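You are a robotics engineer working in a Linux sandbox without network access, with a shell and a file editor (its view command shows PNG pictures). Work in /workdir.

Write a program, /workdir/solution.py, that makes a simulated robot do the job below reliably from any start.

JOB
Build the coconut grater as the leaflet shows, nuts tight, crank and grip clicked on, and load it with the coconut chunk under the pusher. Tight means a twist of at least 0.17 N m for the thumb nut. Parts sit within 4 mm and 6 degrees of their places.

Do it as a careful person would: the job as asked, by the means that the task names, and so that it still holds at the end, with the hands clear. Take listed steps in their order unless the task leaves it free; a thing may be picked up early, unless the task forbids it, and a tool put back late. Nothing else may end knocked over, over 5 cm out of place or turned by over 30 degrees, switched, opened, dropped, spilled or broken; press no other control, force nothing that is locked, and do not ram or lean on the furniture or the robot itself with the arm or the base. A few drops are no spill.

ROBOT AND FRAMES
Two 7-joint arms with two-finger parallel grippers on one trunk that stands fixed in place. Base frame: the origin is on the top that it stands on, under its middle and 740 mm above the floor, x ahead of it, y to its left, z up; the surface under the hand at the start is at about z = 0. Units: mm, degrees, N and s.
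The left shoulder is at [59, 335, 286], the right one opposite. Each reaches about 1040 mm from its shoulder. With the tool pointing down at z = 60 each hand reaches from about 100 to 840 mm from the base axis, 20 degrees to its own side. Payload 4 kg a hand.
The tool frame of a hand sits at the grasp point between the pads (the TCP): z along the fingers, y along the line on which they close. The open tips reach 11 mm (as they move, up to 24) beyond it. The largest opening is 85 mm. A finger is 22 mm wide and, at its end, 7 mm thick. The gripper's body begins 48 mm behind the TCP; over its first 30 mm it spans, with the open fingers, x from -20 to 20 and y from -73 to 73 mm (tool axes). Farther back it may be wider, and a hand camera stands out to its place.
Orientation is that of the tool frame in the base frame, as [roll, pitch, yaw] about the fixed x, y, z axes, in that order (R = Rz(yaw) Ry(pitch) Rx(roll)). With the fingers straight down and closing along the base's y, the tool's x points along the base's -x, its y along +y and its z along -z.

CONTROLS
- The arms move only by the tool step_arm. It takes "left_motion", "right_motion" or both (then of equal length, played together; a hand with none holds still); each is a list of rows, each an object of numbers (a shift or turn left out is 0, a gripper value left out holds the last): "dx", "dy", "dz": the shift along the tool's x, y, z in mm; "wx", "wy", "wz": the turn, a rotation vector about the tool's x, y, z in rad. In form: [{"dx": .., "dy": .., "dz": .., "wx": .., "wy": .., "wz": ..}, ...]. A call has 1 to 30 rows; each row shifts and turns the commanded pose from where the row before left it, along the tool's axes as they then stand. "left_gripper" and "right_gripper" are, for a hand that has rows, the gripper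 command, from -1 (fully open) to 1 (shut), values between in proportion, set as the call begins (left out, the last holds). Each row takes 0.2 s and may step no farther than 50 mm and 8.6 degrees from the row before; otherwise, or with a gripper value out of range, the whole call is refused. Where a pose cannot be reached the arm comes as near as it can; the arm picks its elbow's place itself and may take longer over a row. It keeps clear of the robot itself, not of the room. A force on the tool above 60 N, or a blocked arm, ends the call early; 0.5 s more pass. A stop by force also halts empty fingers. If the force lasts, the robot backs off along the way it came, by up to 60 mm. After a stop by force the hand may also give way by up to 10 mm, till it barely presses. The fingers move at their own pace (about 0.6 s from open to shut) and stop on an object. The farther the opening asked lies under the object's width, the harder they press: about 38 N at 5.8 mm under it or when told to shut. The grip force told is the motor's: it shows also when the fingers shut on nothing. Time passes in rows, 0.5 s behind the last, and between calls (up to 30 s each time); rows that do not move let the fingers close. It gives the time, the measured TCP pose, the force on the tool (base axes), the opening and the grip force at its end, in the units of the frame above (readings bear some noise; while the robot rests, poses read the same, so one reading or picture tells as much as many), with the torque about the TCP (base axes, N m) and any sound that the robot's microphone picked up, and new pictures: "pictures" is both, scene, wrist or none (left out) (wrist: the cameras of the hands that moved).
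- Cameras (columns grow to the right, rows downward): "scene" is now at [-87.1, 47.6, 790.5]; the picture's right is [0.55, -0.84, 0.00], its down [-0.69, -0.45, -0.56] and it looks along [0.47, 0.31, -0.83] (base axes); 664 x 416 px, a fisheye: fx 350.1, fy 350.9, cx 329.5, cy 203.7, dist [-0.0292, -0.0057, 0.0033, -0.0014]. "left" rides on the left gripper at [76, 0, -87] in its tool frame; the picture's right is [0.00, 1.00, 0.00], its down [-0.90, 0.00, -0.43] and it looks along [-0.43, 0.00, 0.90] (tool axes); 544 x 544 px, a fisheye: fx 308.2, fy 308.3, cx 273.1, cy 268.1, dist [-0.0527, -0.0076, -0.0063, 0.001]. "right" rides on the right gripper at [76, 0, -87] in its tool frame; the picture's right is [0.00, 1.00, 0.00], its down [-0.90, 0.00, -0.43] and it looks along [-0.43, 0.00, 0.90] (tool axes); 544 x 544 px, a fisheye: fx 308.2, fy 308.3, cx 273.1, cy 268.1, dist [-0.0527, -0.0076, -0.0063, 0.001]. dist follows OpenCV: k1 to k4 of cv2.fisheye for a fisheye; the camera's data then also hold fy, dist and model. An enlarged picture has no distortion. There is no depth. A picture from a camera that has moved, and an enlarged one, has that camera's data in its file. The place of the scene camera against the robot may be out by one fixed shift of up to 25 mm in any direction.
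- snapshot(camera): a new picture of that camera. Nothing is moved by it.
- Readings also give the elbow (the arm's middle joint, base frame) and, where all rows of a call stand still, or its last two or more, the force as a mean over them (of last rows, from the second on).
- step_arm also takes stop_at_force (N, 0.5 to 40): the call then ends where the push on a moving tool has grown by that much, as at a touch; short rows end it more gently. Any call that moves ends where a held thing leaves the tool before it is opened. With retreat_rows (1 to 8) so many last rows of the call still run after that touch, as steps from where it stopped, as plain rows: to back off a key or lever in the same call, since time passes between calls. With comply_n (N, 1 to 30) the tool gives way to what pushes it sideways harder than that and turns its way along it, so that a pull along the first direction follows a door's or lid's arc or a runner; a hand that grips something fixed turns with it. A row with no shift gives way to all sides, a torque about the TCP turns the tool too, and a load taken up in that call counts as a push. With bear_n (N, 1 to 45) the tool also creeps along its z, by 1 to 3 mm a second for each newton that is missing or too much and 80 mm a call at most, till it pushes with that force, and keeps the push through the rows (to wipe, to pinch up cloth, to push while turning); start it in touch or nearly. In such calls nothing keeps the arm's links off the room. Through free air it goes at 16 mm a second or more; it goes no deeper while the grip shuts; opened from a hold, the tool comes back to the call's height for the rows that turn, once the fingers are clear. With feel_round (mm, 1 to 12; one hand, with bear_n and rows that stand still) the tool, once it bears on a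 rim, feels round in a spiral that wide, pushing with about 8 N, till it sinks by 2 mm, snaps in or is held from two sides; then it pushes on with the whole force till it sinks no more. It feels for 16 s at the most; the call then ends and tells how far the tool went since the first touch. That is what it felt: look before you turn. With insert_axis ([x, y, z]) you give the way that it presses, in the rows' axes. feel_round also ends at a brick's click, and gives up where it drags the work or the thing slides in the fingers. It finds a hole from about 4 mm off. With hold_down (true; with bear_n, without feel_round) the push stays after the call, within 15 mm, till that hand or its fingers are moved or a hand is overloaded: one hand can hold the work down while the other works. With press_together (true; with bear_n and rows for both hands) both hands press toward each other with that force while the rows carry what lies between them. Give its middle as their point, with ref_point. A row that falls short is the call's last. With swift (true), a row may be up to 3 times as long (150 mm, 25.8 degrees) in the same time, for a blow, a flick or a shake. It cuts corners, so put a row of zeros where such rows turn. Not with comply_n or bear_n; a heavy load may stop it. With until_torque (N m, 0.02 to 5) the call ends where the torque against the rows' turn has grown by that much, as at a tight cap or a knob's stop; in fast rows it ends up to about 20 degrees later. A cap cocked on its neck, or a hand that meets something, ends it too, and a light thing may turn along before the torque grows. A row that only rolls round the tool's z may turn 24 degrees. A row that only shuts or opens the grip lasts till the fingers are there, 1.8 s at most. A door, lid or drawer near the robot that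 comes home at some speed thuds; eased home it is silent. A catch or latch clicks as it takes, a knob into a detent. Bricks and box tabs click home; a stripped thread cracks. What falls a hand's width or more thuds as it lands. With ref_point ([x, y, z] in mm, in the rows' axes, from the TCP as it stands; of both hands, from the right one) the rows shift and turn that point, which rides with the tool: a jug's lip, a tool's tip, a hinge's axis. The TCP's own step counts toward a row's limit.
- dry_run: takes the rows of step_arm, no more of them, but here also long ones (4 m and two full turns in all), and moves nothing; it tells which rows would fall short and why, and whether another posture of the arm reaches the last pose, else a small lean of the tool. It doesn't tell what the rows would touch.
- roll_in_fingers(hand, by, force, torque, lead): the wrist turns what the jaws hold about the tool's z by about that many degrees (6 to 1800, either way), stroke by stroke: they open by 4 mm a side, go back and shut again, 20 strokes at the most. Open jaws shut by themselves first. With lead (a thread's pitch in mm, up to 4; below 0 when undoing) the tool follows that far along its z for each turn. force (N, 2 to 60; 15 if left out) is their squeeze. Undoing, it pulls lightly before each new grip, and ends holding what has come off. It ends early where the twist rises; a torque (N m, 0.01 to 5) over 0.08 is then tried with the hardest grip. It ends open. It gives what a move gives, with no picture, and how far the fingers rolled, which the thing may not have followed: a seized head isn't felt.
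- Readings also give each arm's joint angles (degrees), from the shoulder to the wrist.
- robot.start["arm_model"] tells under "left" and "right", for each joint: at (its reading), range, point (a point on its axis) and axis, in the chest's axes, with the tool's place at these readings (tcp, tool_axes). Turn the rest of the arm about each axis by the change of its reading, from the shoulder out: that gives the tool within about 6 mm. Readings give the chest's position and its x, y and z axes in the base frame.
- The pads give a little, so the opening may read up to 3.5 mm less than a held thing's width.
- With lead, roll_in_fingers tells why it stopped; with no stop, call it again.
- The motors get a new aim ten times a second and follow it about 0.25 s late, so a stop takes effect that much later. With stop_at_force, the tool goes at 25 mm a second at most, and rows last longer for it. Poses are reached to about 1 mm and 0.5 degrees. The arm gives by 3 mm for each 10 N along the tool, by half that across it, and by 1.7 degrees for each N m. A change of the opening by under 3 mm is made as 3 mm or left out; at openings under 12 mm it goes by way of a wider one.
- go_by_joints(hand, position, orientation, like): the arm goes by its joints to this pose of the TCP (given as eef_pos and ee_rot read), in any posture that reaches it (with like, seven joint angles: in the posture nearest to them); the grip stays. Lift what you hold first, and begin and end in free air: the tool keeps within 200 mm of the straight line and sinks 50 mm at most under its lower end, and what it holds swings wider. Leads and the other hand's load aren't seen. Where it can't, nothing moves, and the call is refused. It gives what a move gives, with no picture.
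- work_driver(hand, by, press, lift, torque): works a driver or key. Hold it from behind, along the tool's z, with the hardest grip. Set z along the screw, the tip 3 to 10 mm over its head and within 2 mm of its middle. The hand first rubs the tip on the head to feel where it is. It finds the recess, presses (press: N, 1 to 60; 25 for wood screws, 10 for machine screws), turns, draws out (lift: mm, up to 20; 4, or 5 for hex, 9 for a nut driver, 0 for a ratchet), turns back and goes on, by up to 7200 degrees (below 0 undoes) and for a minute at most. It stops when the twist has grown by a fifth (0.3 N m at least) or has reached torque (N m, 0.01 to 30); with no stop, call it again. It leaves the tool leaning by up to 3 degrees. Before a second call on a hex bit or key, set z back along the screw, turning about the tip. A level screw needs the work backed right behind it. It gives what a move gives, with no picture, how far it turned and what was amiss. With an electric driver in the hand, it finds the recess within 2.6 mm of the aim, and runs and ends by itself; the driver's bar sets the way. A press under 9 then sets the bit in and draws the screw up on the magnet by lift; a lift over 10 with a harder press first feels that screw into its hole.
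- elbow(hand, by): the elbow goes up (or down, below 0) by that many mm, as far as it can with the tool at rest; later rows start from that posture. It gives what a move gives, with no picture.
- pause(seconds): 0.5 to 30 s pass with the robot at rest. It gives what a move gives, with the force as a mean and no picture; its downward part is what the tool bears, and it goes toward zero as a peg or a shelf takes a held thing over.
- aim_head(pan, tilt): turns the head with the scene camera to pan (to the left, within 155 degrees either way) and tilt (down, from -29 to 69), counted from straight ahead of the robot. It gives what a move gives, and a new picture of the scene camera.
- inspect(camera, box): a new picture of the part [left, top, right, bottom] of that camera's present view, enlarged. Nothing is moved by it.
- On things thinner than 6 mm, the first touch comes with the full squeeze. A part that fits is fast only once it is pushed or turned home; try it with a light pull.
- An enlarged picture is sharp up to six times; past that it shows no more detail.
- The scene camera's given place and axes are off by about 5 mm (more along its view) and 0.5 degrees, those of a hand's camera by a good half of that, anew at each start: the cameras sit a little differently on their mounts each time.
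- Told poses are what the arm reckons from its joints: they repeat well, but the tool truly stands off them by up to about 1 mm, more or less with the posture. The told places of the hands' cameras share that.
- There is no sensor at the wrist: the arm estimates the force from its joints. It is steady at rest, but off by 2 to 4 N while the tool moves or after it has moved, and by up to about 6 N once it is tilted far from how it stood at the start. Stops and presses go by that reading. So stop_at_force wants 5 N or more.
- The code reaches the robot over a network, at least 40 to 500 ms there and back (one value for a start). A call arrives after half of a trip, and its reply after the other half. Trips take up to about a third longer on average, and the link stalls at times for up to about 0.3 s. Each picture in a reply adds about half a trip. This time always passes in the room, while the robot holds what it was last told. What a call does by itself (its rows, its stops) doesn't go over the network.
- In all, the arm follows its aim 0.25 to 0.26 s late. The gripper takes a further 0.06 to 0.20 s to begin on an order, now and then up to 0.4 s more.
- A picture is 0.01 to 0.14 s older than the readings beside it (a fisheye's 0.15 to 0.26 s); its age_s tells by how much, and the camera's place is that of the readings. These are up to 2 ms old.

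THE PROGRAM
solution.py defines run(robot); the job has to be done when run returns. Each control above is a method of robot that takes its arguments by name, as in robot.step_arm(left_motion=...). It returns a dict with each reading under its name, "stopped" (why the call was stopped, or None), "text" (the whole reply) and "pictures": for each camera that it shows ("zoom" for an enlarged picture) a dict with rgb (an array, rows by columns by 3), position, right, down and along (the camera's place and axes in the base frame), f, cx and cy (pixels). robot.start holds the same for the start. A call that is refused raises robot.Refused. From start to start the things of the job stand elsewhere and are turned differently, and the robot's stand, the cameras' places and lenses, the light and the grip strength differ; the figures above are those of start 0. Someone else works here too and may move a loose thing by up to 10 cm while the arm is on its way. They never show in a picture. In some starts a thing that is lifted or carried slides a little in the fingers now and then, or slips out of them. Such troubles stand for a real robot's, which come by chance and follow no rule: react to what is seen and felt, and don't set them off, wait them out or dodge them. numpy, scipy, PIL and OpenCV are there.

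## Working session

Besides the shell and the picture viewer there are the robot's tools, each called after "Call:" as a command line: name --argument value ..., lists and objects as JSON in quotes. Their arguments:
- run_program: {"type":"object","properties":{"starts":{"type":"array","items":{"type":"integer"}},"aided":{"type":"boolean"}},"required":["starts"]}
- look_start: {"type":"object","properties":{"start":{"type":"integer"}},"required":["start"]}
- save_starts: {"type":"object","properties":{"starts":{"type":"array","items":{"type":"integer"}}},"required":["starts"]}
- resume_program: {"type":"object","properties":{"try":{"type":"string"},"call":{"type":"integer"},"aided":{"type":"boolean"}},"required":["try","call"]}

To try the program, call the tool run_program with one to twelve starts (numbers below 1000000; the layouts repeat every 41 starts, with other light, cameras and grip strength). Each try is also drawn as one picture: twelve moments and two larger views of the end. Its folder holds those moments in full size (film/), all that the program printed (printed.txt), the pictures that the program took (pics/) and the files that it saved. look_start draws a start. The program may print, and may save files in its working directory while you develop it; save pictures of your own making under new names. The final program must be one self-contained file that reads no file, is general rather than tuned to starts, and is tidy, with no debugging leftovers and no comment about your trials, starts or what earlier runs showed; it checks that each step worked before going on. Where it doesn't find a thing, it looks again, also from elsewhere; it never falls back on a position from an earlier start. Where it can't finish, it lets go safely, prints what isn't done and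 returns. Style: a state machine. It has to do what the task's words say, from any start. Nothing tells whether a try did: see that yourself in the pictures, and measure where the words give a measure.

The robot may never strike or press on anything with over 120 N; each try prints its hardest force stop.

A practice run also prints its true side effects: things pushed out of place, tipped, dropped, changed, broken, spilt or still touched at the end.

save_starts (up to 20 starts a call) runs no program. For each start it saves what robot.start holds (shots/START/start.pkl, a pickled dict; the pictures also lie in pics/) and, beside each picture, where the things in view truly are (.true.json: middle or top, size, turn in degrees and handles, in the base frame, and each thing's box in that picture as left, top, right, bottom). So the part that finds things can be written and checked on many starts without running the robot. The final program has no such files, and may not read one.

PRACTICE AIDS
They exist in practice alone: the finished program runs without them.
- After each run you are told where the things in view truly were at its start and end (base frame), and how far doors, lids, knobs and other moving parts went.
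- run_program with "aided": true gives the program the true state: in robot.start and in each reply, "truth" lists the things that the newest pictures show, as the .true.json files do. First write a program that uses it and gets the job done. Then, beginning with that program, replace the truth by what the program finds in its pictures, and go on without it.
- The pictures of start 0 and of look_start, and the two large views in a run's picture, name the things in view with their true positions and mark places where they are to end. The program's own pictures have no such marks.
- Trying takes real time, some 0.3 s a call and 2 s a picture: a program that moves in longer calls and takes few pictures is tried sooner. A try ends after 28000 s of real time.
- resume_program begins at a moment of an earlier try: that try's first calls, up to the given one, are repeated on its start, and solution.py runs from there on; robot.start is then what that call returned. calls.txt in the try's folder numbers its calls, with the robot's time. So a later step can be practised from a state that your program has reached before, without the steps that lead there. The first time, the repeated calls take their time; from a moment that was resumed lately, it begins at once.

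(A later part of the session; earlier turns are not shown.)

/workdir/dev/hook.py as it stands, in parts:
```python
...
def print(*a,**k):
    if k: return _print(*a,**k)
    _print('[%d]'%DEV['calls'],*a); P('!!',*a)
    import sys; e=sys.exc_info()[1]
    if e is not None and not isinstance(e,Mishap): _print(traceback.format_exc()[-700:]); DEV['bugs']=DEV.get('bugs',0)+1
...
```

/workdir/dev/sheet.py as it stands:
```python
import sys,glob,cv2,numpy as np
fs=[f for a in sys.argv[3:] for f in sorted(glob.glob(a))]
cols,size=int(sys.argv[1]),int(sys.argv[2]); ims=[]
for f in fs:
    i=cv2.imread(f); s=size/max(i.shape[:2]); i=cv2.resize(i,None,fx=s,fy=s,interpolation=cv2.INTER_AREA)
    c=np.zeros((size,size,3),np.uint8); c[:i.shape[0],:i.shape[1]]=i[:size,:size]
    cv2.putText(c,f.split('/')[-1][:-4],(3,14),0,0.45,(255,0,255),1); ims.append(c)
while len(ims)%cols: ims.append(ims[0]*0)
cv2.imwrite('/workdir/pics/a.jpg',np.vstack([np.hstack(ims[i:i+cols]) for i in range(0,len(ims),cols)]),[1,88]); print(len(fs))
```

Call:
run_program --starts '[412,415,419,426,429,436,440,444,445,447,448,450]'

```text
start 412: the program ran to its end; ended at 1649 s after 687 calls; force stops 0; side effects: none; picture: runs/072_start412/film.png
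truly, at the start (base frame, mm): green grater base middle [335.0, 115.0, 23.0], turned -92.0 degrees; white catch bowl middle [425.0, 329.0, 21.0], turned 30.0 degrees; square post middle [245.0, -22.0, 51.0], turned -34.0 degrees; lock pin middle [158.0, 7.0, 9.0], turned 147.0 degrees; drum cradle middle [105.0, 190.0, 35.0], turned 75.0 degrees; grater drum middle [460.0, -39.0, 46.0], turned -50.0 degrees; feed hood middle [235.0, 392.0, 39.0], turned 115.0 degrees; coconut chunk middle [489.0, 81.0, 12.0], turned -65.0 degrees; wooden pusher middle [375.0, -30.0, 35.0], turned 86.0 degrees; thumb nut middle [213.0, 115.0, 12.0], turned -19.0 degrees; thumb nut middle [224.0, 185.0, 12.0], turned 85.0 degrees; grater crank middle [375.0, -136.0, 11.0], turned -114.0 degrees; crank grip middle [463.0, 175.0, 11.0], turned -132.0 degrees; coconut grater leaflet middle [634.0, 130.0, 133.0], turned -90.0 degrees; rusty cone middle [400.0, -270.0, 26.0], turned -90.0 degrees; brass top nut middle [330.0, -270.0, 11.0], turned -90.0 degrees
truly, at the end (base frame, mm): green grater base middle [335.0, 115.0, 23.0], turned -92.0 degrees; white catch bowl middle [338.0, 147.0, 37.0], turned 28.0 degrees; square post middle [335.0, 76.0, 67.0], turned -92.0 degrees; lock pin middle [325.0, 76.0, 32.0], turned -91.0 degrees; drum cradle middle [335.0, 76.0, 136.0], turned -92.0 degrees; grater drum middle [334.0, 62.0, 151.0], turned -2.0 degrees; feed hood middle [334.0, 75.0, 190.0], turned -92.0 degrees; coconut chunk middle [335.0, 75.0, 187.0], turned -92.0 degrees; wooden pusher middle [333.0, 74.0, 234.0], turned 88.0 degrees; thumb nut middle [279.0, 78.0, 171.0], turned -154.0 degrees; thumb nut middle [391.0, 74.0, 171.0], turned 111.0 degrees; grater crank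 middle [333.0, 14.0, 118.0], turned 116.0 degrees; crank grip middle [332.0, -2.0, 83.0], turned -2.0 degrees
lift: the right arm did not get through (stopped in row 8 (right hand): the held thing left the tool; the commanded pose is now the measured one)
The grater is built and loaded.

start 415: the program ran to its end; ended at 1510 s after 744 calls; force stops 0; side effects: none; picture: runs/072_start415/film.png
truly, at the start (base frame, mm): green grater base middle [420.0, 195.0, 23.0], turned -90.0 degrees; white catch bowl middle [487.0, 361.0, 21.0], turned 21.0 degrees; square post middle [405.0, 502.0, 51.0], turned -56.0 degrees; lock pin middle [301.0, 124.0, 9.0], turned -173.0 degrees; drum cradle middle [190.0, 253.0, 35.0], turned -67.0 degrees; grater drum middle [516.0, -3.0, 46.0], turned 48.0 degrees; feed hood middle [291.0, 453.0, 39.0], turned 58.0 degrees; coconut chunk middle [202.0, -18.0, 12.0], turned 89.0 degrees; wooden pusher middle [307.0, -49.0, 35.0], turned -53.0 degrees; thumb nut middle [140.0, 14.0, 12.0], turned 165.0 degrees; thumb nut middle [394.0, 36.0, 12.0], turned -42.0 degrees; grater crank middle [279.0, 26.0, 11.0], turned -156.0 degrees; crank grip middle [524.0, 218.0, 11.0], turned -145.0 degrees; brass top nut middle [380.0, -170.0, 11.0], turned -90.0 degrees; rusty cone middle [450.0, -170.0, 26.0], turned -90.0 degrees; scrap tin middle [260.0, -205.0, 11.0], turned -90.0 degrees
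truly, at the end (base frame, mm): green grater base middle [420.0, 195.0, 23.0], turned -90.0 degrees; white catch bowl middle [421.0, 228.0, 37.0], turned 51.0 degrees; square post middle [420.0, 155.0, 67.0], turned -90.0 degrees; lock pin middle [411.0, 155.0, 32.0], turned -91.0 degrees; drum cradle middle [420.0, 155.0, 136.0], turned -90.0 degrees; grater drum middle [420.0, 143.0, 151.0], turned 180.0 degrees; feed hood middle [420.0, 155.0, 190.0], turned -90.0 degrees; coconut chunk middle [421.0, 154.0, 187.0], turned 85.0 degrees; wooden pusher middle [421.0, 156.0, 234.0], turned 0.0 degrees; thumb nut middle [364.0, 155.0, 171.0], turned 74.0 degrees; thumb nut middle [476.0, 156.0, 171.0], turned -30.0 degrees; grater crank middle [421.0, 95.0, 118.0], turned -2.0 degrees; crank grip middle [422.0, 79.0, 83.0], turned 180.0 degrees
grasp: the thumb nut is not where it was
insert: the crank grip stopped 17 mm short of its seat
The grater is built and loaded.

start 419: the program ran to its end; ended at 1411 s after 701 calls; force stops 0; side effects: none; picture: runs/072_start419/film.png
truly, at the start (base frame, mm): green grater base middle [417.0, 136.0, 23.0], turned -11.0 degrees; white catch bowl middle [446.0, 320.0, 21.0], turned -109.0 degrees; square post middle [245.0, 276.0, 51.0], turned -48.0 degrees; lock pin middle [217.0, -51.0, 9.0], turned -180.0 degrees; drum cradle middle [135.0, 206.0, 35.0], turned 3.0 degrees; grater drum middle [437.0, -180.0, 46.0], turned -152.0 degrees; feed hood middle [260.0, 378.0, 39.0], turned -131.0 degrees; coconut chunk middle [264.0, 23.0, 12.0], turned 111.0 degrees; wooden pusher middle [413.0, -105.0, 35.0], turned -9.0 degrees; thumb nut middle [334.0, -72.0, 12.0], turned 131.0 degrees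; thumb nut middle [380.0, 15.0, 12.0], turned 21.0 degrees; grater crank middle [260.0, 173.0, 11.0], turned -103.0 degrees; crank grip middle [283.0, -122.0, 11.0], turned -166.0 degrees; rusty cone middle [400.0, -270.0, 26.0], turned -90.0 degrees; brass top nut middle [330.0, -270.0, 11.0], turned -90.0 degrees; pimento mill leaflet middle [634.0, -340.0, 133.0], turned -90.0 degrees
truly, at the end (base frame, mm): green grater base middle [392.0, 151.0, 23.0], turned -27.0 degrees; white catch bowl middle [363.0, 168.0, 37.0], turned 16.0 degrees; square post middle [427.0, 133.0, 67.0], turned -27.0 degrees; lock pin middle [423.0, 125.0, 32.0], turned -27.0 degrees; drum cradle middle [427.0, 133.0, 136.0], turned -27.0 degrees; grater drum middle [440.0, 126.0, 151.0], turned 62.0 degrees; feed hood middle [428.0, 132.0, 190.0], turned -27.0 degrees; wooden pusher middle [429.0, 133.0, 234.0], turned -117.0 degrees; thumb nut middle [453.0, 183.0, 171.0], turned -165.0 degrees; thumb nut middle [401.0, 83.0, 171.0], turned -76.0 degrees; grater crank middle [483.0, 105.0, 117.0], turned 69.0 degrees; crank grip middle [498.0, 100.0, 82.0], turned -117.0 degrees
lift: the right arm did not get through (stopped in row 3 (right hand): the held thing left the tool; the commanded pose is now the measured one)
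grasp: the coconut chunk is not where it was
lift: the left arm did not get through (stopped in row 4 (left hand): the held thing left the tool; the commanded pose is now the measured one)
The grater is built and loaded.

start 426: the program ran to its end; ended at 1504 s after 732 calls; force stops 0; side effects: none; picture: runs/072_start426/film.png
truly, at the start (base frame, mm): green grater base middle [410.0, 235.0, 23.0], turned -90.0 degrees; white catch bowl middle [430.0, 493.0, 21.0], turned -9.0 degrees; square post middle [522.0, 207.0, 51.0], turned 174.0 degrees; lock pin middle [297.0, 33.0, 9.0], turned 4.0 degrees; drum cradle middle [253.0, 389.0, 35.0], turned 74.0 degrees; grater drum middle [442.0, 64.0, 46.0], turned 173.0 degrees; feed hood middle [212.0, 487.0, 39.0], turned 93.0 degrees; coconut chunk middle [291.0, 303.0, 12.0], turned 100.0 degrees; wooden pusher middle [252.0, 195.0, 35.0], turned 46.0 degrees; thumb nut middle [224.0, 57.0, 12.0], turned 128.0 degrees; thumb nut middle [244.0, 106.0, 12.0], turned 115.0 degrees; grater crank middle [463.0, -20.0, 11.0], turned 12.0 degrees; crank grip middle [235.0, 291.0, 11.0], turned 174.0 degrees; brass top nut middle [380.0, -120.0, 11.0], turned -90.0 degrees; rusty cone middle [450.0, -120.0, 26.0], turned -90.0 degrees; scrap tin middle [260.0, -155.0, 11.0], turned -90.0 degrees
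truly, at the end (base frame, mm): green grater base middle [410.0, 235.0, 23.0], turned -89.0 degrees; white catch bowl middle [411.0, 268.0, 37.0], turned 22.0 degrees; square post middle [411.0, 195.0, 67.0], turned -89.0 degrees; lock pin middle [401.0, 195.0, 32.0], turned -89.0 degrees; drum cradle middle [411.0, 195.0, 136.0], turned -89.0 degrees; grater drum middle [411.0, 182.0, 151.0], turned -179.0 degrees; feed hood middle [410.0, 194.0, 190.0], turned -89.0 degrees; coconut chunk middle [409.0, 195.0, 187.0], turned 177.0 degrees; wooden pusher middle [409.0, 193.0, 234.0], turned 1.0 degrees; thumb nut middle [355.0, 194.0, 171.0], turned -155.0 degrees; thumb nut middle [467.0, 195.0, 171.0], turned -149.0 degrees; grater crank middle [412.0, 134.0, 117.0], turned 144.0 degrees; crank grip middle [412.0, 118.0, 82.0], turned 0.0 degrees
insert: the thumb nut stopped 8 mm short of its seat
insert: the crank grip stopped 20 mm short of its seat
insert: the crank grip stopped 18 mm short of its seat
insert: the crank grip stopped 23 mm short of its seat
The grater is built and loaded.

start 429: the program ran to its end; ended at 1414 s after 657 calls; force stops 0; side effects: none; picture: runs/072_start429/film.png
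truly, at the start (base frame, mm): green grater base middle [245.0, 39.0, 23.0], turned 97.0 degrees; white catch bowl middle [443.0, 308.0, 21.0], turned -83.0 degrees; square post middle [387.0, 118.0, 51.0], turned -104.0 degrees; lock pin middle [279.0, -118.0, 9.0], turned -80.0 degrees; drum cradle middle [333.0, 201.0, 35.0], turned -88.0 degrees; grater drum middle [465.0, -37.0, 46.0], turned 92.0 degrees; feed hood middle [194.0, 344.0, 39.0], turned 108.0 degrees; coconut chunk middle [234.0, 236.0, 12.0], turned -156.0 degrees; wooden pusher middle [106.0, 19.0, 35.0], turned -22.0 degrees; thumb nut middle [90.0, 131.0, 12.0], turned 93.0 degrees; thumb nut middle [493.0, 109.0, 12.0], turned -72.0 degrees; grater crank middle [366.0, -195.0, 11.0], turned -38.0 degrees; crank grip middle [133.0, -168.0, 11.0], turned 116.0 degrees; coconut grater leaflet middle [634.0, 130.0, 133.0], turned -90.0 degrees; rusty cone middle [400.0, -270.0, 26.0], turned -90.0 degrees; brass top nut middle [330.0, -270.0, 11.0], turned -90.0 degrees
truly, at the end (base frame, mm): green grater base middle [245.0, 39.0, 23.0], turned 97.0 degrees; white catch bowl middle [249.0, 8.0, 37.0], turned 43.0 degrees; square post middle [241.0, 79.0, 67.0], turned -83.0 degrees; lock pin middle [250.0, 81.0, 32.0], turned 98.0 degrees; drum cradle middle [241.0, 79.0, 136.0], turned 97.0 degrees; grater drum middle [240.0, 90.0, 151.0], turned -170.0 degrees; feed hood middle [241.0, 80.0, 190.0], turned 97.0 degrees; coconut chunk middle [238.0, 80.0, 187.0], turned -174.0 degrees; wooden pusher middle [239.0, 79.0, 234.0], turned 7.0 degrees; thumb nut middle [297.0, 86.0, 171.0], turned 24.0 degrees; thumb nut middle [186.0, 72.0, 171.0], turned 11.0 degrees; grater crank middle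 [234.0, 138.0, 118.0], turned -171.0 degrees; crank grip middle [231.0, 154.0, 83.0], turned 7.0 degrees
insert: the post stopped 33 mm short of its seat
The grater is built and loaded.

start 436: the program ran to its end; ended at 1491 s after 725 calls; force stops 0; side effects: none; picture: runs/072_start436/film.png
truly, at the start (base frame, mm): green grater base middle [407.0, 88.0, 23.0], turned -85.0 degrees; white catch bowl middle [462.0, 366.0, 21.0], turned -92.0 degrees; square post middle [84.0, 229.0, 51.0], turned -47.0 degrees; lock pin middle [455.0, -83.0, 9.0], turned 178.0 degrees; drum cradle middle [358.0, 256.0, 35.0], turned -97.0 degrees; grater drum middle [87.0, 50.0, 46.0], turned 96.0 degrees; feed hood middle [328.0, 358.0, 39.0], turned 112.0 degrees; coconut chunk middle [204.0, 366.0, 12.0], turned -90.0 degrees; wooden pusher middle [248.0, 88.0, 35.0], turned 40.0 degrees; thumb nut middle [254.0, -150.0, 12.0], turned 154.0 degrees; thumb nut middle [336.0, -46.0, 12.0], turned 93.0 degrees; grater crank middle [218.0, -62.0, 11.0], turned 43.0 degrees; crank grip middle [195.0, -158.0, 11.0], turned 77.0 degrees; rusty cone middle [400.0, -270.0, 26.0], turned -90.0 degrees; coconut grater leaflet middle [634.0, 130.0, 133.0], turned -90.0 degrees; brass top nut middle [330.0, -270.0, 11.0], turned -90.0 degrees
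truly, at the end (base frame, mm): green grater base middle [407.0, 88.0, 23.0], turned -85.0 degrees; white catch bowl middle [404.0, 121.0, 37.0], turned -86.0 degrees; square post middle [411.0, 47.0, 67.0], turned -84.0 degrees; lock pin middle [401.0, 47.0, 32.0], turned -86.0 degrees; drum cradle middle [411.0, 48.0, 136.0], turned -84.0 degrees; grater drum middle [413.0, 34.0, 151.0], turned 6.0 degrees; feed hood middle [411.0, 47.0, 190.0], turned -84.0 degrees; coconut chunk middle [411.0, 48.0, 187.0], turned 5.0 degrees; wooden pusher middle [410.0, 46.0, 234.0], turned 96.0 degrees; thumb nut middle [356.0, 41.0, 171.0], turned 89.0 degrees; thumb nut middle [467.0, 54.0, 171.0], turned 138.0 degrees; grater crank middle [417.0, -14.0, 118.0], turned -169.0 degrees; crank grip middle [419.0, -30.0, 83.0], turned -174.0 degrees
insert: the post stopped 28 mm short of its seat
insert: the post stopped 28 mm short of its seat
lift: the right arm did not get through (stopped in row 4 (right hand): the held thing left the tool; the commanded pose is now the measured one)
lift: the left arm did not get through (stopped in row 1 (left hand): the held thing left the tool; the commanded pose is now the measured one)
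The grater is built and loaded.

start 440: the program ran to its end; ended at 2133 s after 973 calls; force stops 0; side effects: none; picture: runs/072_start440/film.png
truly, at the start (base frame, mm): green grater base middle [486.0, 153.0, 23.0], turned 91.0 degrees; white catch bowl middle [430.0, 424.0, 21.0], turned 7.0 degrees; square post middle [372.0, 180.0, 51.0], turned -80.0 degrees; lock pin middle [167.0, 200.0, 9.0], turned -68.0 degrees; drum cradle middle [374.0, 304.0, 35.0], turned 94.0 degrees; grater drum middle [320.0, 81.0, 46.0], turned 75.0 degrees; feed hood middle [279.0, 449.0, 39.0], turned 115.0 degrees; coconut chunk middle [129.0, 129.0, 12.0], turned -67.0 degrees; wooden pusher middle [132.0, -71.0, 35.0], turned -86.0 degrees; thumb nut middle [236.0, 316.0, 12.0], turned 72.0 degrees; thumb nut middle [325.0, 239.0, 12.0], turned -111.0 degrees; grater crank middle [384.0, -38.0, 11.0], turned 173.0 degrees; crank grip middle [287.0, 176.0, 11.0], turned 1.0 degrees; brass top nut middle [380.0, -170.0, 11.0], turned -90.0 degrees; rusty cone middle [450.0, -170.0, 26.0], turned -90.0 degrees; coconut grater leaflet middle [673.0, 247.0, 133.0], turned -88.0 degrees
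truly, at the end (base frame, mm): green grater base middle [409.0, 144.0, 23.0], turned 106.0 degrees; white catch bowl middle [418.0, 111.0, 37.0], turned -37.0 degrees; square post middle [399.0, 182.0, 67.0], turned -74.0 degrees; lock pin middle [407.0, 185.0, 32.0], turned 105.0 degrees; drum cradle middle [399.0, 182.0, 136.0], turned 106.0 degrees; grater drum middle [396.0, 195.0, 151.0], turned 16.0 degrees; feed hood middle [400.0, 183.0, 190.0], turned 105.0 degrees; coconut chunk middle [400.0, 183.0, 187.0], turned -164.0 degrees; wooden pusher middle [398.0, 182.0, 234.0], turned -165.0 degrees; thumb nut middle [345.0, 167.0, 171.0], turned 99.0 degrees; thumb nut middle [453.0, 197.0, 171.0], turned -171.0 degrees; grater crank middle [382.0, 241.0, 118.0], turned -166.0 degrees; crank grip middle [377.0, 256.0, 83.0], turned -164.0 degrees
lift: the right arm did not get through (stopped in row 6 (right hand): the held thing left the tool; the commanded pose is now the measured one)
grasp: the base is not where it was
lift: the right arm did not get through (stopped in row 5 (right hand): the held thing left the tool; the commanded pose is now the measured one)
lift: the right arm did not get through (stopped in row 6 (right hand): the held thing left the tool; the commanded pose is now the measured one)
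lift: the left arm did not get through (stopped in row 7 (left hand): the held thing left the tool; the commanded pose is now the measured one)
The grater is built and loaded.

start 444: the program ran to its end; ended at 1422 s after 660 calls; force stops 0; side effects: none; picture: runs/072_start444/film.png
truly, at the start (base frame, mm): green grater base middle [448.0, 106.0, 23.0], turned -80.0 degrees; white catch bowl middle [423.0, 349.0, 21.0], turned 75.0 degrees; square post middle [556.0, 148.0, 51.0], turned 92.0 degrees; lock pin middle [142.0, -134.0, 9.0], turned -74.0 degrees; drum cradle middle [120.0, 174.0, 35.0], turned 0.0 degrees; grater drum middle [344.0, -88.0, 46.0], turned 115.0 degrees; feed hood middle [207.0, 399.0, 39.0], turned 76.0 degrees; coconut chunk middle [306.0, 87.0, 12.0], turned -80.0 degrees; wooden pusher middle [332.0, 188.0, 35.0], turned -59.0 degrees; thumb nut middle [155.0, -45.0, 12.0], turned -96.0 degrees; thumb nut middle [265.0, 169.0, 12.0], turned -15.0 degrees; grater crank middle [210.0, 73.0, 11.0], turned 175.0 degrees; crank grip middle [296.0, 288.0, 11.0], turned 112.0 degrees; brass top nut middle [380.0, -220.0, 11.0], turned -90.0 degrees; rusty cone middle [450.0, -220.0, 26.0], turned -90.0 degrees; coconut grater leaflet middle [684.0, 180.0, 133.0], turned -90.0 degrees
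truly, at the end (base frame, mm): green grater base middle [449.0, 106.0, 23.0], turned -80.0 degrees; white catch bowl middle [442.0, 137.0, 37.0], turned 117.0 degrees; square post middle [456.0, 66.0, 67.0], turned 100.0 degrees; lock pin middle [447.0, 65.0, 32.0], turned -80.0 degrees; drum cradle middle [456.0, 66.0, 136.0], turned -80.0 degrees; grater drum middle [458.0, 52.0, 151.0], turned -170.0 degrees; feed hood middle [456.0, 65.0, 190.0], turned -80.0 degrees; coconut chunk middle [452.0, 63.0, 188.0], turned -80.0 degrees; wooden pusher middle [458.0, 64.0, 234.0], turned -80.0 degrees; thumb nut middle [511.0, 76.0, 171.0], turned -105.0 degrees; thumb nut middle [401.0, 56.0, 171.0], turned -111.0 degrees; grater crank middle [467.0, 5.0, 117.0], turned 34.0 degrees; crank grip middle [471.0, -10.0, 82.0], turned 8.0 degrees
insert: the thumb nut stopped 9 mm short of its seat
The grater is built and loaded.

start 445: the program ran to its end; ended at 1674 s after 758 calls; force stops 0; side effects: none; picture: runs/072_start445/film.png
truly, at the start (base frame, mm): green grater base middle [400.0, 104.0, 23.0], turned 180.0 degrees; white catch bowl middle [464.0, 341.0, 21.0], turned 17.0 degrees; square post middle [366.0, 264.0, 51.0], turned 143.0 degrees; lock pin middle [167.0, -96.0, 9.0], turned -131.0 degrees; drum cradle middle [146.0, 174.0, 35.0], turned 170.0 degrees; grater drum middle [356.0, -194.0, 46.0], turned -32.0 degrees; feed hood middle [217.0, 323.0, 39.0], turned -55.0 degrees; coconut chunk middle [180.0, -15.0, 12.0], turned -113.0 degrees; wooden pusher middle [451.0, -28.0, 35.0], turned -67.0 degrees; thumb nut middle [365.0, -57.0, 12.0], turned -180.0 degrees; thumb nut middle [275.0, -40.0, 12.0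], turned -27.0 degrees; grater crank middle [457.0, -174.0, 11.0], turned 41.0 degrees; crank grip middle [368.0, 205.0, 11.0], turned 34.0 degrees; coconut grater leaflet middle [634.0, 130.0, 133.0], turned -90.0 degrees; rusty cone middle [400.0, -270.0, 26.0], turned -90.0 degrees; brass top nut middle [330.0, -270.0, 11.0], turned -90.0 degrees
truly, at the end (base frame, mm): green grater base middle [400.0, 104.0, 23.0], turned 180.0 degrees; white catch bowl middle [432.0, 103.0, 37.0], turned 166.0 degrees; square post middle [360.0, 104.0, 67.0], turned -180.0 degrees; lock pin middle [360.0, 113.0, 32.0], turned 180.0 degrees; drum cradle middle [360.0, 105.0, 136.0], turned -180.0 degrees; grater drum middle [347.0, 105.0, 151.0], turned 90.0 degrees; feed hood middle [360.0, 104.0, 190.0], turned -180.0 degrees; coconut chunk middle [360.0, 105.0, 187.0], turned -176.0 degrees; wooden pusher middle [360.0, 106.0, 234.0], turned -90.0 degrees; thumb nut middle [360.0, 161.0, 171.0], turned -46.0 degrees; thumb nut middle [360.0, 49.0, 171.0], turned 61.0 degrees; grater crank middle [299.0, 107.0, 118.0], turned 90.0 degrees; crank grip middle [283.0, 109.0, 83.0], turned -90.0 degrees
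grasp: the thumb nut is not where it was
The grater is built and loaded.

start 447: the program ran to its end; ended at 1387 s after 677 calls; force stops 0; side effects: none; picture: runs/072_start447/film.png
truly, at the start (base frame, mm): green grater base middle [395.0, 211.0, 23.0], turned -93.0 degrees; white catch bowl middle [490.0, 523.0, 21.0], turned 167.0 degrees; square post middle [495.0, 139.0, 51.0], turned 11.0 degrees; lock pin middle [299.0, 369.0, 9.0], turned 178.0 degrees; drum cradle middle [203.0, 390.0, 35.0], turned -49.0 degrees; grater drum middle [349.0, 25.0, 46.0], turned -88.0 degrees; feed hood middle [380.0, 486.0, 39.0], turned 4.0 degrees; coconut chunk middle [440.0, 349.0, 12.0], turned 104.0 degrees; wooden pusher middle [284.0, 126.0, 35.0], turned 54.0 degrees; thumb nut middle [227.0, -44.0, 12.0], turned 101.0 degrees; thumb nut middle [282.0, -61.0, 12.0], turned -174.0 degrees; grater crank middle [489.0, 15.0, 11.0], turned -42.0 degrees; crank grip middle [389.0, 364.0, 11.0], turned 66.0 degrees; brass top nut middle [380.0, -120.0, 11.0], turned -90.0 degrees; rusty cone middle [450.0, -120.0, 26.0], turned -90.0 degrees; scrap tin middle [260.0, -155.0, 11.0], turned -90.0 degrees
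truly, at the end (base frame, mm): green grater base middle [395.0, 211.0, 23.0], turned -93.0 degrees; white catch bowl middle [396.0, 245.0, 37.0], turned -137.0 degrees; square post middle [393.0, 172.0, 67.0], turned 88.0 degrees; lock pin middle [384.0, 172.0, 32.0], turned -94.0 degrees; drum cradle middle [394.0, 172.0, 136.0], turned -92.0 degrees; grater drum middle [393.0, 158.0, 150.0], turned 176.0 degrees; feed hood middle [394.0, 171.0, 190.0], turned -92.0 degrees; coconut chunk middle [398.0, 172.0, 187.0], turned 88.0 degrees; wooden pusher middle [395.0, 172.0, 234.0], turned 178.0 degrees; thumb nut middle [450.0, 170.0, 171.0], turned -101.0 degrees; thumb nut middle [338.0, 174.0, 171.0], turned 137.0 degrees; grater crank middle [392.0, 110.0, 117.0], turned 25.0 degrees; crank grip middle [392.0, 94.0, 82.0], turned -3.0 degrees
The grater is built and loaded.

start 448: the program ran to its end; ended at 1672 s after 694 calls; force stops 0; side effects: none; picture: runs/072_start448/film.png
truly, at the start (base frame, mm): green grater base middle [382.0, 160.0, 23.0], turned -2.0 degrees; white catch bowl middle [473.0, 419.0, 21.0], turned 179.0 degrees; square post middle [390.0, 47.0, 51.0], turned -75.0 degrees; lock pin middle [191.0, 271.0, 9.0], turned -18.0 degrees; drum cradle middle [363.0, 288.0, 35.0], turned -94.0 degrees; grater drum middle [389.0, -100.0, 46.0], turned 163.0 degrees; feed hood middle [235.0, 393.0, 39.0], turned -98.0 degrees; coconut chunk middle [354.0, 414.0, 12.0], turned -64.0 degrees; wooden pusher middle [184.0, -143.0, 35.0], turned 104.0 degrees; thumb nut middle [257.0, -56.0, 12.0], turned -86.0 degrees; thumb nut middle [359.0, -11.0, 12.0], turned 9.0 degrees; grater crank middle [466.0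, -15.0, 11.0], turned -69.0 degrees; crank grip middle [138.0, -46.0, 11.0], turned -45.0 degrees; rusty cone middle [450.0, -220.0, 26.0], turned -90.0 degrees; brass top nut middle [380.0, -220.0, 11.0], turned -90.0 degrees; coconut grater leaflet middle [663.0, 164.0, 133.0], turned -88.0 degrees
truly, at the end (base frame, mm): green grater base middle [382.0, 160.0, 23.0], turned -2.0 degrees; white catch bowl middle [350.0, 161.0, 37.0], turned 145.0 degrees; square post middle [423.0, 158.0, 67.0], turned -2.0 degrees; lock pin middle [422.0, 149.0, 32.0], turned -3.0 degrees; drum cradle middle [422.0, 158.0, 136.0], turned -1.0 degrees; grater drum middle [434.0, 157.0, 151.0], turned -91.0 degrees; feed hood middle [423.0, 157.0, 190.0], turned -1.0 degrees; wooden pusher middle [424.0, 155.0, 234.0], turned 179.0 degrees; thumb nut middle [421.0, 102.0, 171.0], turned -72.0 degrees; thumb nut middle [424.0, 214.0, 171.0], turned 128.0 degrees; grater crank middle [482.0, 156.0, 118.0], turned -96.0 degrees; crank grip middle [498.0, 155.0, 83.0], turned -90.0 degrees
The grater is built and loaded.

start 450: the program ran to its end; ended at 1343 s after 647 calls; force stops 0; side effects: none; picture: runs/072_start450/film.png
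truly, at the start (base frame, mm): green grater base middle [454.0, 198.0, 23.0], turned -2.0 degrees; white catch bowl middle [476.0, 431.0, 21.0], turned 80.0 degrees; square post middle [487.0, 517.0, 51.0], turned -140.0 degrees; lock pin middle [250.0, 70.0, 9.0], turned 3.0 degrees; drum cradle middle [340.0, 369.0, 35.0], turned -101.0 degrees; grater drum middle [534.0, 87.0, 46.0], turned 106.0 degrees; feed hood middle [306.0, 473.0, 39.0], turned -83.0 degrees; coconut chunk middle [431.0, 83.0, 12.0], turned 38.0 degrees; wooden pusher middle [121.0, 221.0, 35.0], turned -158.0 degrees; thumb nut middle [283.0, 247.0, 12.0], turned -145.0 degrees; thumb nut middle [194.0, -100.0, 12.0], turned -3.0 degrees; grater crank middle [300.0, -8.0, 11.0], turned 89.0 degrees; crank grip middle [226.0, 172.0, 11.0], turned -18.0 degrees; rusty cone middle [450.0, -170.0, 26.0], turned -90.0 degrees; brass top nut middle [380.0, -170.0, 11.0], turned -90.0 degrees; coconut grater leaflet middle [684.0, 230.0, 133.0], turned -90.0 degrees
truly, at the end (base frame, mm): green grater base middle [421.0, 194.0, 23.0], turned -24.0 degrees; white catch bowl middle [391.0, 207.0, 37.0], turned 176.0 degrees; square post middle [458.0, 178.0, 67.0], turned -24.0 degrees; lock pin middle [454.0, 169.0, 32.0], turned -23.0 degrees; drum cradle middle [458.0, 179.0, 136.0], turned -24.0 degrees; grater drum middle [471.0, 173.0, 150.0], turned -114.0 degrees; feed hood middle [458.0, 178.0, 190.0], turned -24.0 degrees; coconut chunk middle [461.0, 174.0, 187.0], turned 64.0 degrees; wooden pusher middle [458.0, 176.0, 234.0], turned 156.0 degrees; thumb nut middle [435.0, 127.0, 171.0], turned 146.0 degrees; thumb nut middle [480.0, 230.0, 171.0], turned -153.0 degrees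; grater crank middle [515.0, 153.0, 117.0], turned -119.0 degrees; crank grip middle [529.0, 146.0, 82.0], turned -114.0 degrees
The grater is built and loaded.
```

```bash
cd /workdir && grep -n -i "drum" src/*.py | cut -c1-200; grep -n "def drum" -A22 src/c_parts.py; sed -n 100,132p src/h_scene.py
```

```text
src/c_parts.py:90:    """The drum's shaft, held aslant with a corner of the pads next to the collar."""
src/c_parts.py:224:            'drum cradle', [('green', 0)], 0.75,
src/c_parts.py:237:        'drum': Kind(
src/c_parts.py:238:            'grater drum', [('steel', 0)], 0.85,
src/h_scene.py:120:    drum = Part(kinds['drum'], cradle, shift(-34, 0, 49.3) @ turn(Y, 90), 25, play=(0.6, 0.6, 1.5, 0.8, 0.8, 0))
src/h_scene.py:124:    crank = Part(kinds['crank'], drum, shift(0, 0, 78.5), 14, fastening='clicks', swings=True, peg=22,
src/h_scene.py:130:    return [base, bowl, post, pin, cradle, drum, hood, *nuts, crank, grip, chunk, pusher]
src/k_job.py:106:        """Looks down the chute for the chunk, which may have tipped either way on the drum; tells whether it shows."""
src/k_job.py:639:        """Looks whether the chunk has landed in the chute's middle; once drawn there it may still tip across the drum."""

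    def swing_range(self):
        """The poses to which the part may have swung since it was last seen."""
        if not self.swings:
            return [self.pose]
        angles = np.sign(self.swung or 1) * np.arange(max(abs(self.swung), 24), -36, -12)
        return [self.target @ turn(Z, angle) for angle in angles]

    def extent(self):
        return np.concatenate([self.corners(T) for T in self.swing_range()])


def leaflet():
    """The parts in the order of the leaflet's steps."""
    kinds = make_kinds()
    base = Part(kinds['base'], fitted=True, play=(2, 2, 0.5, 0, 0, 1))
    bowl = Part(kinds['bowl'], base, shift(-33, 0, 16), 5)
    post = Part(kinds['post'], base, shift(40, 0, 16), 30, play=(0.6, 0.6, 0.4, 0.6, 0.6, 1.2))
    pin = Part(kinds['pin'], base, shift(40, -23.5, 32) @ turn(X, 90), 49, Y, 'slides', play=(0.8, 0.8, 1.5, 1, 1, 6))
    cradle = Part(kinds['cradle'], post, shift(0, 0, 85), 16, peg=22, play=(1.2, 1.2, 0.6, 1.5, 1.5, 3.5))
    drum = Part(kinds['drum'], cradle, shift(-34, 0, 49.3) @ turn(Y, 90), 25, play=(0.6, 0.6, 1.5, 0.8, 0.8, 0))
    hood = Part(kinds['hood'], cradle, shift(0, 0, 49.5), 25, play=(0.8, 0.8, 0.6, 0.7, 0.7, 1))
    nuts = [Part(kinds['nut'], cradle, shift(0, y, 57.5), 12.5, fastening='screws', turns=about_z(2), peg=10)
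            for y in (-56, 56)]
    crank = Part(kinds['crank'], drum, shift(0, 0, 78.5), 14, fastening='clicks', swings=True, peg=22,
                 turns=[turn(Z, angle) for angle in range(-120, 121, 30)], play=(0.7, 0.7, 1, 1, 1, 1.5))
    grip = Part(kinds['grip'], crank, shift(69, 0, 9.2), 22.5, fastening='clicks', peg=22)
    chunk = Part(kinds['chunk'], hood, shift(0, 0, 24.5), 54, fastening='drops', play=(3.5, 3.5, 1.2, 5, 5, 6), slack=10)
    pusher = Part(kinds['pusher'], hood, shift(0, 0, 48.2), 30, fastening='drops', halt=8,
                  play=(1.2, 1.2, 1.5, 2, 2, 3), slack=5)
    return [base, bowl, post, pin, cradle, drum, hood, *nuts, crank, grip, chunk, pusher]
```

View /workdir/runs/072_start450/film.png

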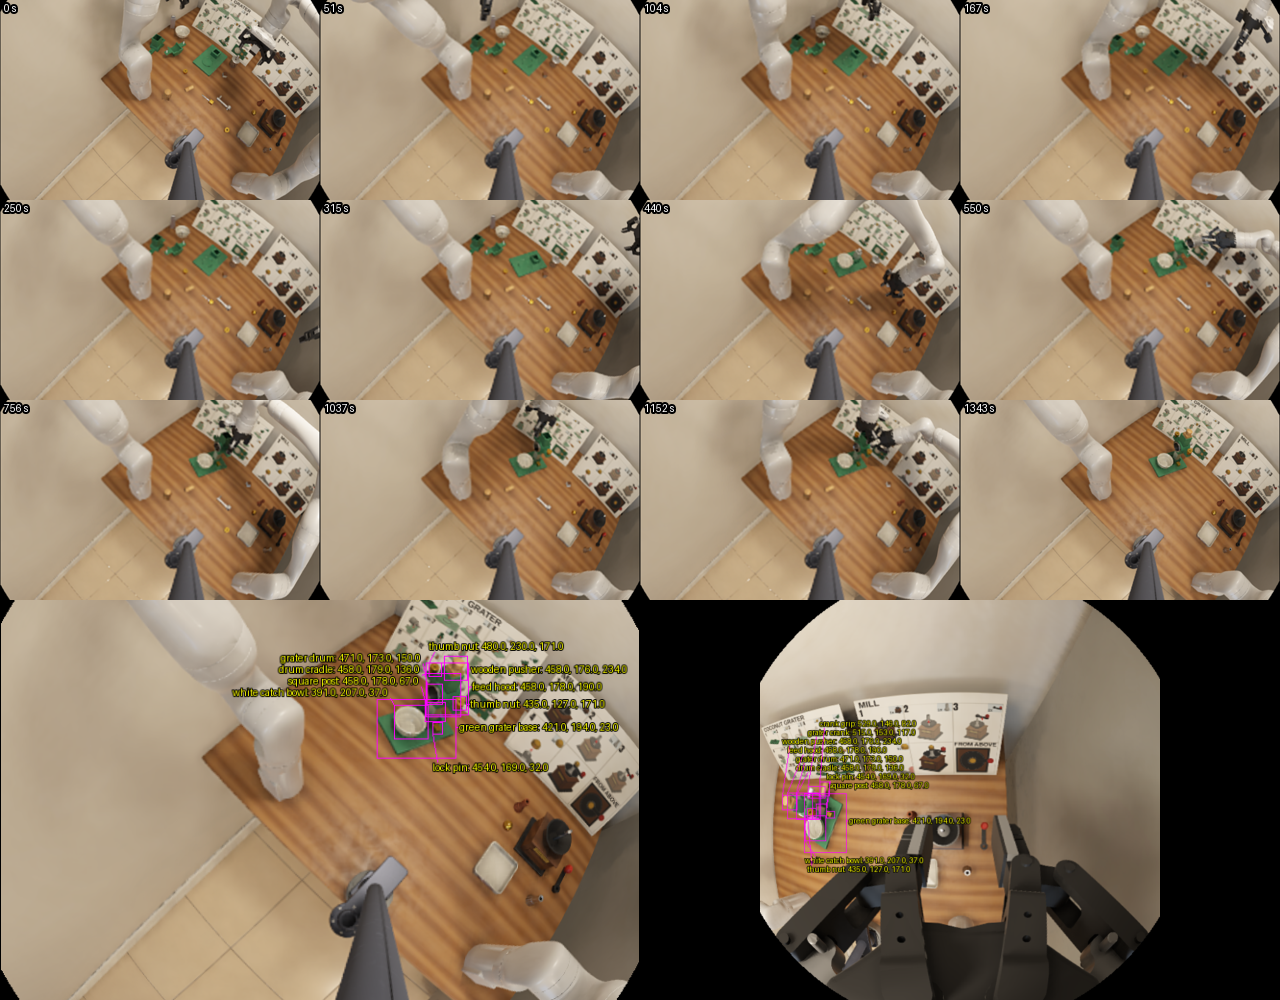

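```bash
cd /workdir && ls runs/068_start312/*drum*.jpg runs/068_start304/*drum*.jpg; sed -n 86,104p src/c_parts.py; sed -n 150,200p src/c_parts.py; sed -n 237,246p src/c_parts.py; ls runs/068_start312/pics | wc -l
```

```text
runs/068_start304/L085_drum.jpg
runs/068_start304/L086_drum.jpg
runs/068_start304/L087_drum.jpg
runs/068_start304/L088_drum.jpg
runs/068_start304/L095_drum.jpg
runs/068_start304/L138_drum.jpg
runs/068_start304/L139_drum.jpg
runs/068_start304/L140_drum.jpg
runs/068_start304/R014_drum.jpg
runs/068_start312/L096_drum.jpg
runs/068_start312/L097_drum.jpg
runs/068_start312/L098_drum.jpg
runs/068_start312/L099_drum.jpg
runs/068_start312/L106_drum.jpg
runs/068_start312/L154_drum.jpg
runs/068_start312/L155_drum.jpg
runs/068_start312/L156_drum.jpg
runs/068_start312/R004_drum.jpg
            grasps(point, turn(closing, angle)[:3, :3] @ first, closing, width, depth, cost=cost + 1, fitting=False)]


def shaft_grasps():
    """The drum's shaft, held aslant with a corner of the pads next to the collar."""
    found = []
    for tilt, cost in ((45, 0), (35, 0.6), (55, 0.3), (65, 1.0), (25, 2.0), (75, 2.5), (90, 3.0)):
        z = turn(Y, tilt)[:3, :3] @ -Z
        x = np.cross(Y, z)
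        corner = np.array([0, 0, 75.3]) - 6 * x * np.sign(-x[2])
        for side in (1, -1):
            found.append(Grasp(tool_pose(corner + z * (5 - tip_reach(12)), z, side * x), 12, 32, cost))
    return found


def about_z(count):
    return [turn(Z, 360 * k / count) for k in range(count)]


    """
    label: str
    paints: list
    par: float
    shape: Shape
    solids: list
    symmetries: list
    grasps: list
    downs: list
    usual: int = 1
    turned: bool = False
    twin: tuple = None
    tip: tuple = None
    delicate: bool = False

    def __post_init__(self):
        self.rests = [resting(self.shape, down) for down in self.downs]

    @cached_property
    def rough_grasps(self):
        """Grasps for a cornered part: tilted otherwise than the proper ones, askew, or with the fingers barely open."""
        body, found = Solids().add(np.eye(4), self.solids), []
        for grasp in self.grasps:
            pinch = grasp.tool @ shift(0, 0, tip_reach(grasp.width) - 8)
            for yaw, roll, wider, cost in ((0, 0, 6, 0), (0, 0, -6, 3), (20, 0, 6, 4), (-20, 0, 6, 4), (0, 16, 6, 8), (0, -16, 6, 8)):
                opening = min(grasp.opening + wider, OPEN)
                hand = hand_spheres(opening)
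                for pitch in (0, 20, -20):
                    tool = pinch @ turn(Y, pitch) @ inverse(pinch) @ grasp.tool
                    skew = turn(Y, pitch) @ turn(Z, yaw) @ turn(X, roll) @ turn(Y, -pitch)
                    settling = pinch @ skew @ inverse(pinch)
                    proper, rough = body.clearance(placed(hand, np.array([grasp.tool, settling @ tool])), hand[:, 3])
                    if rough > (1 if proper > 0 else proper - 3):
                        found.append(Grasp(tool, grasp.width, opening, grasp.cost + cost, False, settling))
        return found


def make_kinds():
    both = (1, -1)
    leans = (0, 15, -15, 30, -30, 45, -45)
    ends = [(s, 0, 0.9) for s in both]
    return {
        'base': Kind(
            'base', [('green', 0)], 0.7,
            Shape([replace(block((-95, -60, 0), (95, 60, 16), 3.8), lines=[]), tube(14.6, 21.5, 16, 46, 4).placed(shift(40)),
                   tube(29.1, 31.8, 16, 20, 32).placed(shift(-33)),
                   *(mark((40, s * 21.5, 32), s * Y, 3.5) for s in both)]),
            [box((-95, -60, 0), (95, 60, 16)), box((18.5, -21.5, 16), (61.5, 21.5, 46)), rod(32, 8, 20, -33)],
            about_z(1), grasps((40, 0, 46), -Z, X, 43, 26, (0, 15, -15)), [-Z]),
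        'bowl': Kind(
            'catch bowl', [('white', 0)], 0.6,
        'drum': Kind(
            'grater drum', [('steel', 0)], 0.85,
            Shape([lathe([(0, 0), (25.1, 0), (25.1, 53.1), (6, 53.1), (6, 65.3), (10.6, 65.3), (10.6, 68.8), (6, 68.8),
                          (6, 90.2), (4.3, 92.5), (0, 92.5)])]),
            [rod(25, 0, 53), rod(10.6, 65, 69), rod(6, 53, 92.5)], about_z(24),
            shaft_grasps() + all_round((0, 0, 36), X, 50, step=45), [-Z, X], turned=True),
        'hood': Kind(
            'feed hood', [('green', 0)], 0.72,
            Shape([housing(0, 1), tube(17.2, 20.7, 24, 77.8, 4),
                   *(block((-12.1, min(29 * s, 66.1 * s), 0.2), (12.1, max(29 * s, 66.1 * s), 7.8), 0.8) for s in both),
356
```

```bash
cd /workdir && python3 -c "
from PIL import Image
for n in ('096','097','098','099','106'): print(Image.open('runs/068_start312/L%s_drum.jpg'%n).size)"; python3 dev/sheet.py 3 540 runs/068_start312/L{096,097,099,106}_drum.jpg runs/068_start304/L08{6,8}_drum.jpg
```

```text
(544, 544)
(544, 544)
(544, 544)
(544, 544)
(544, 544)
6
```

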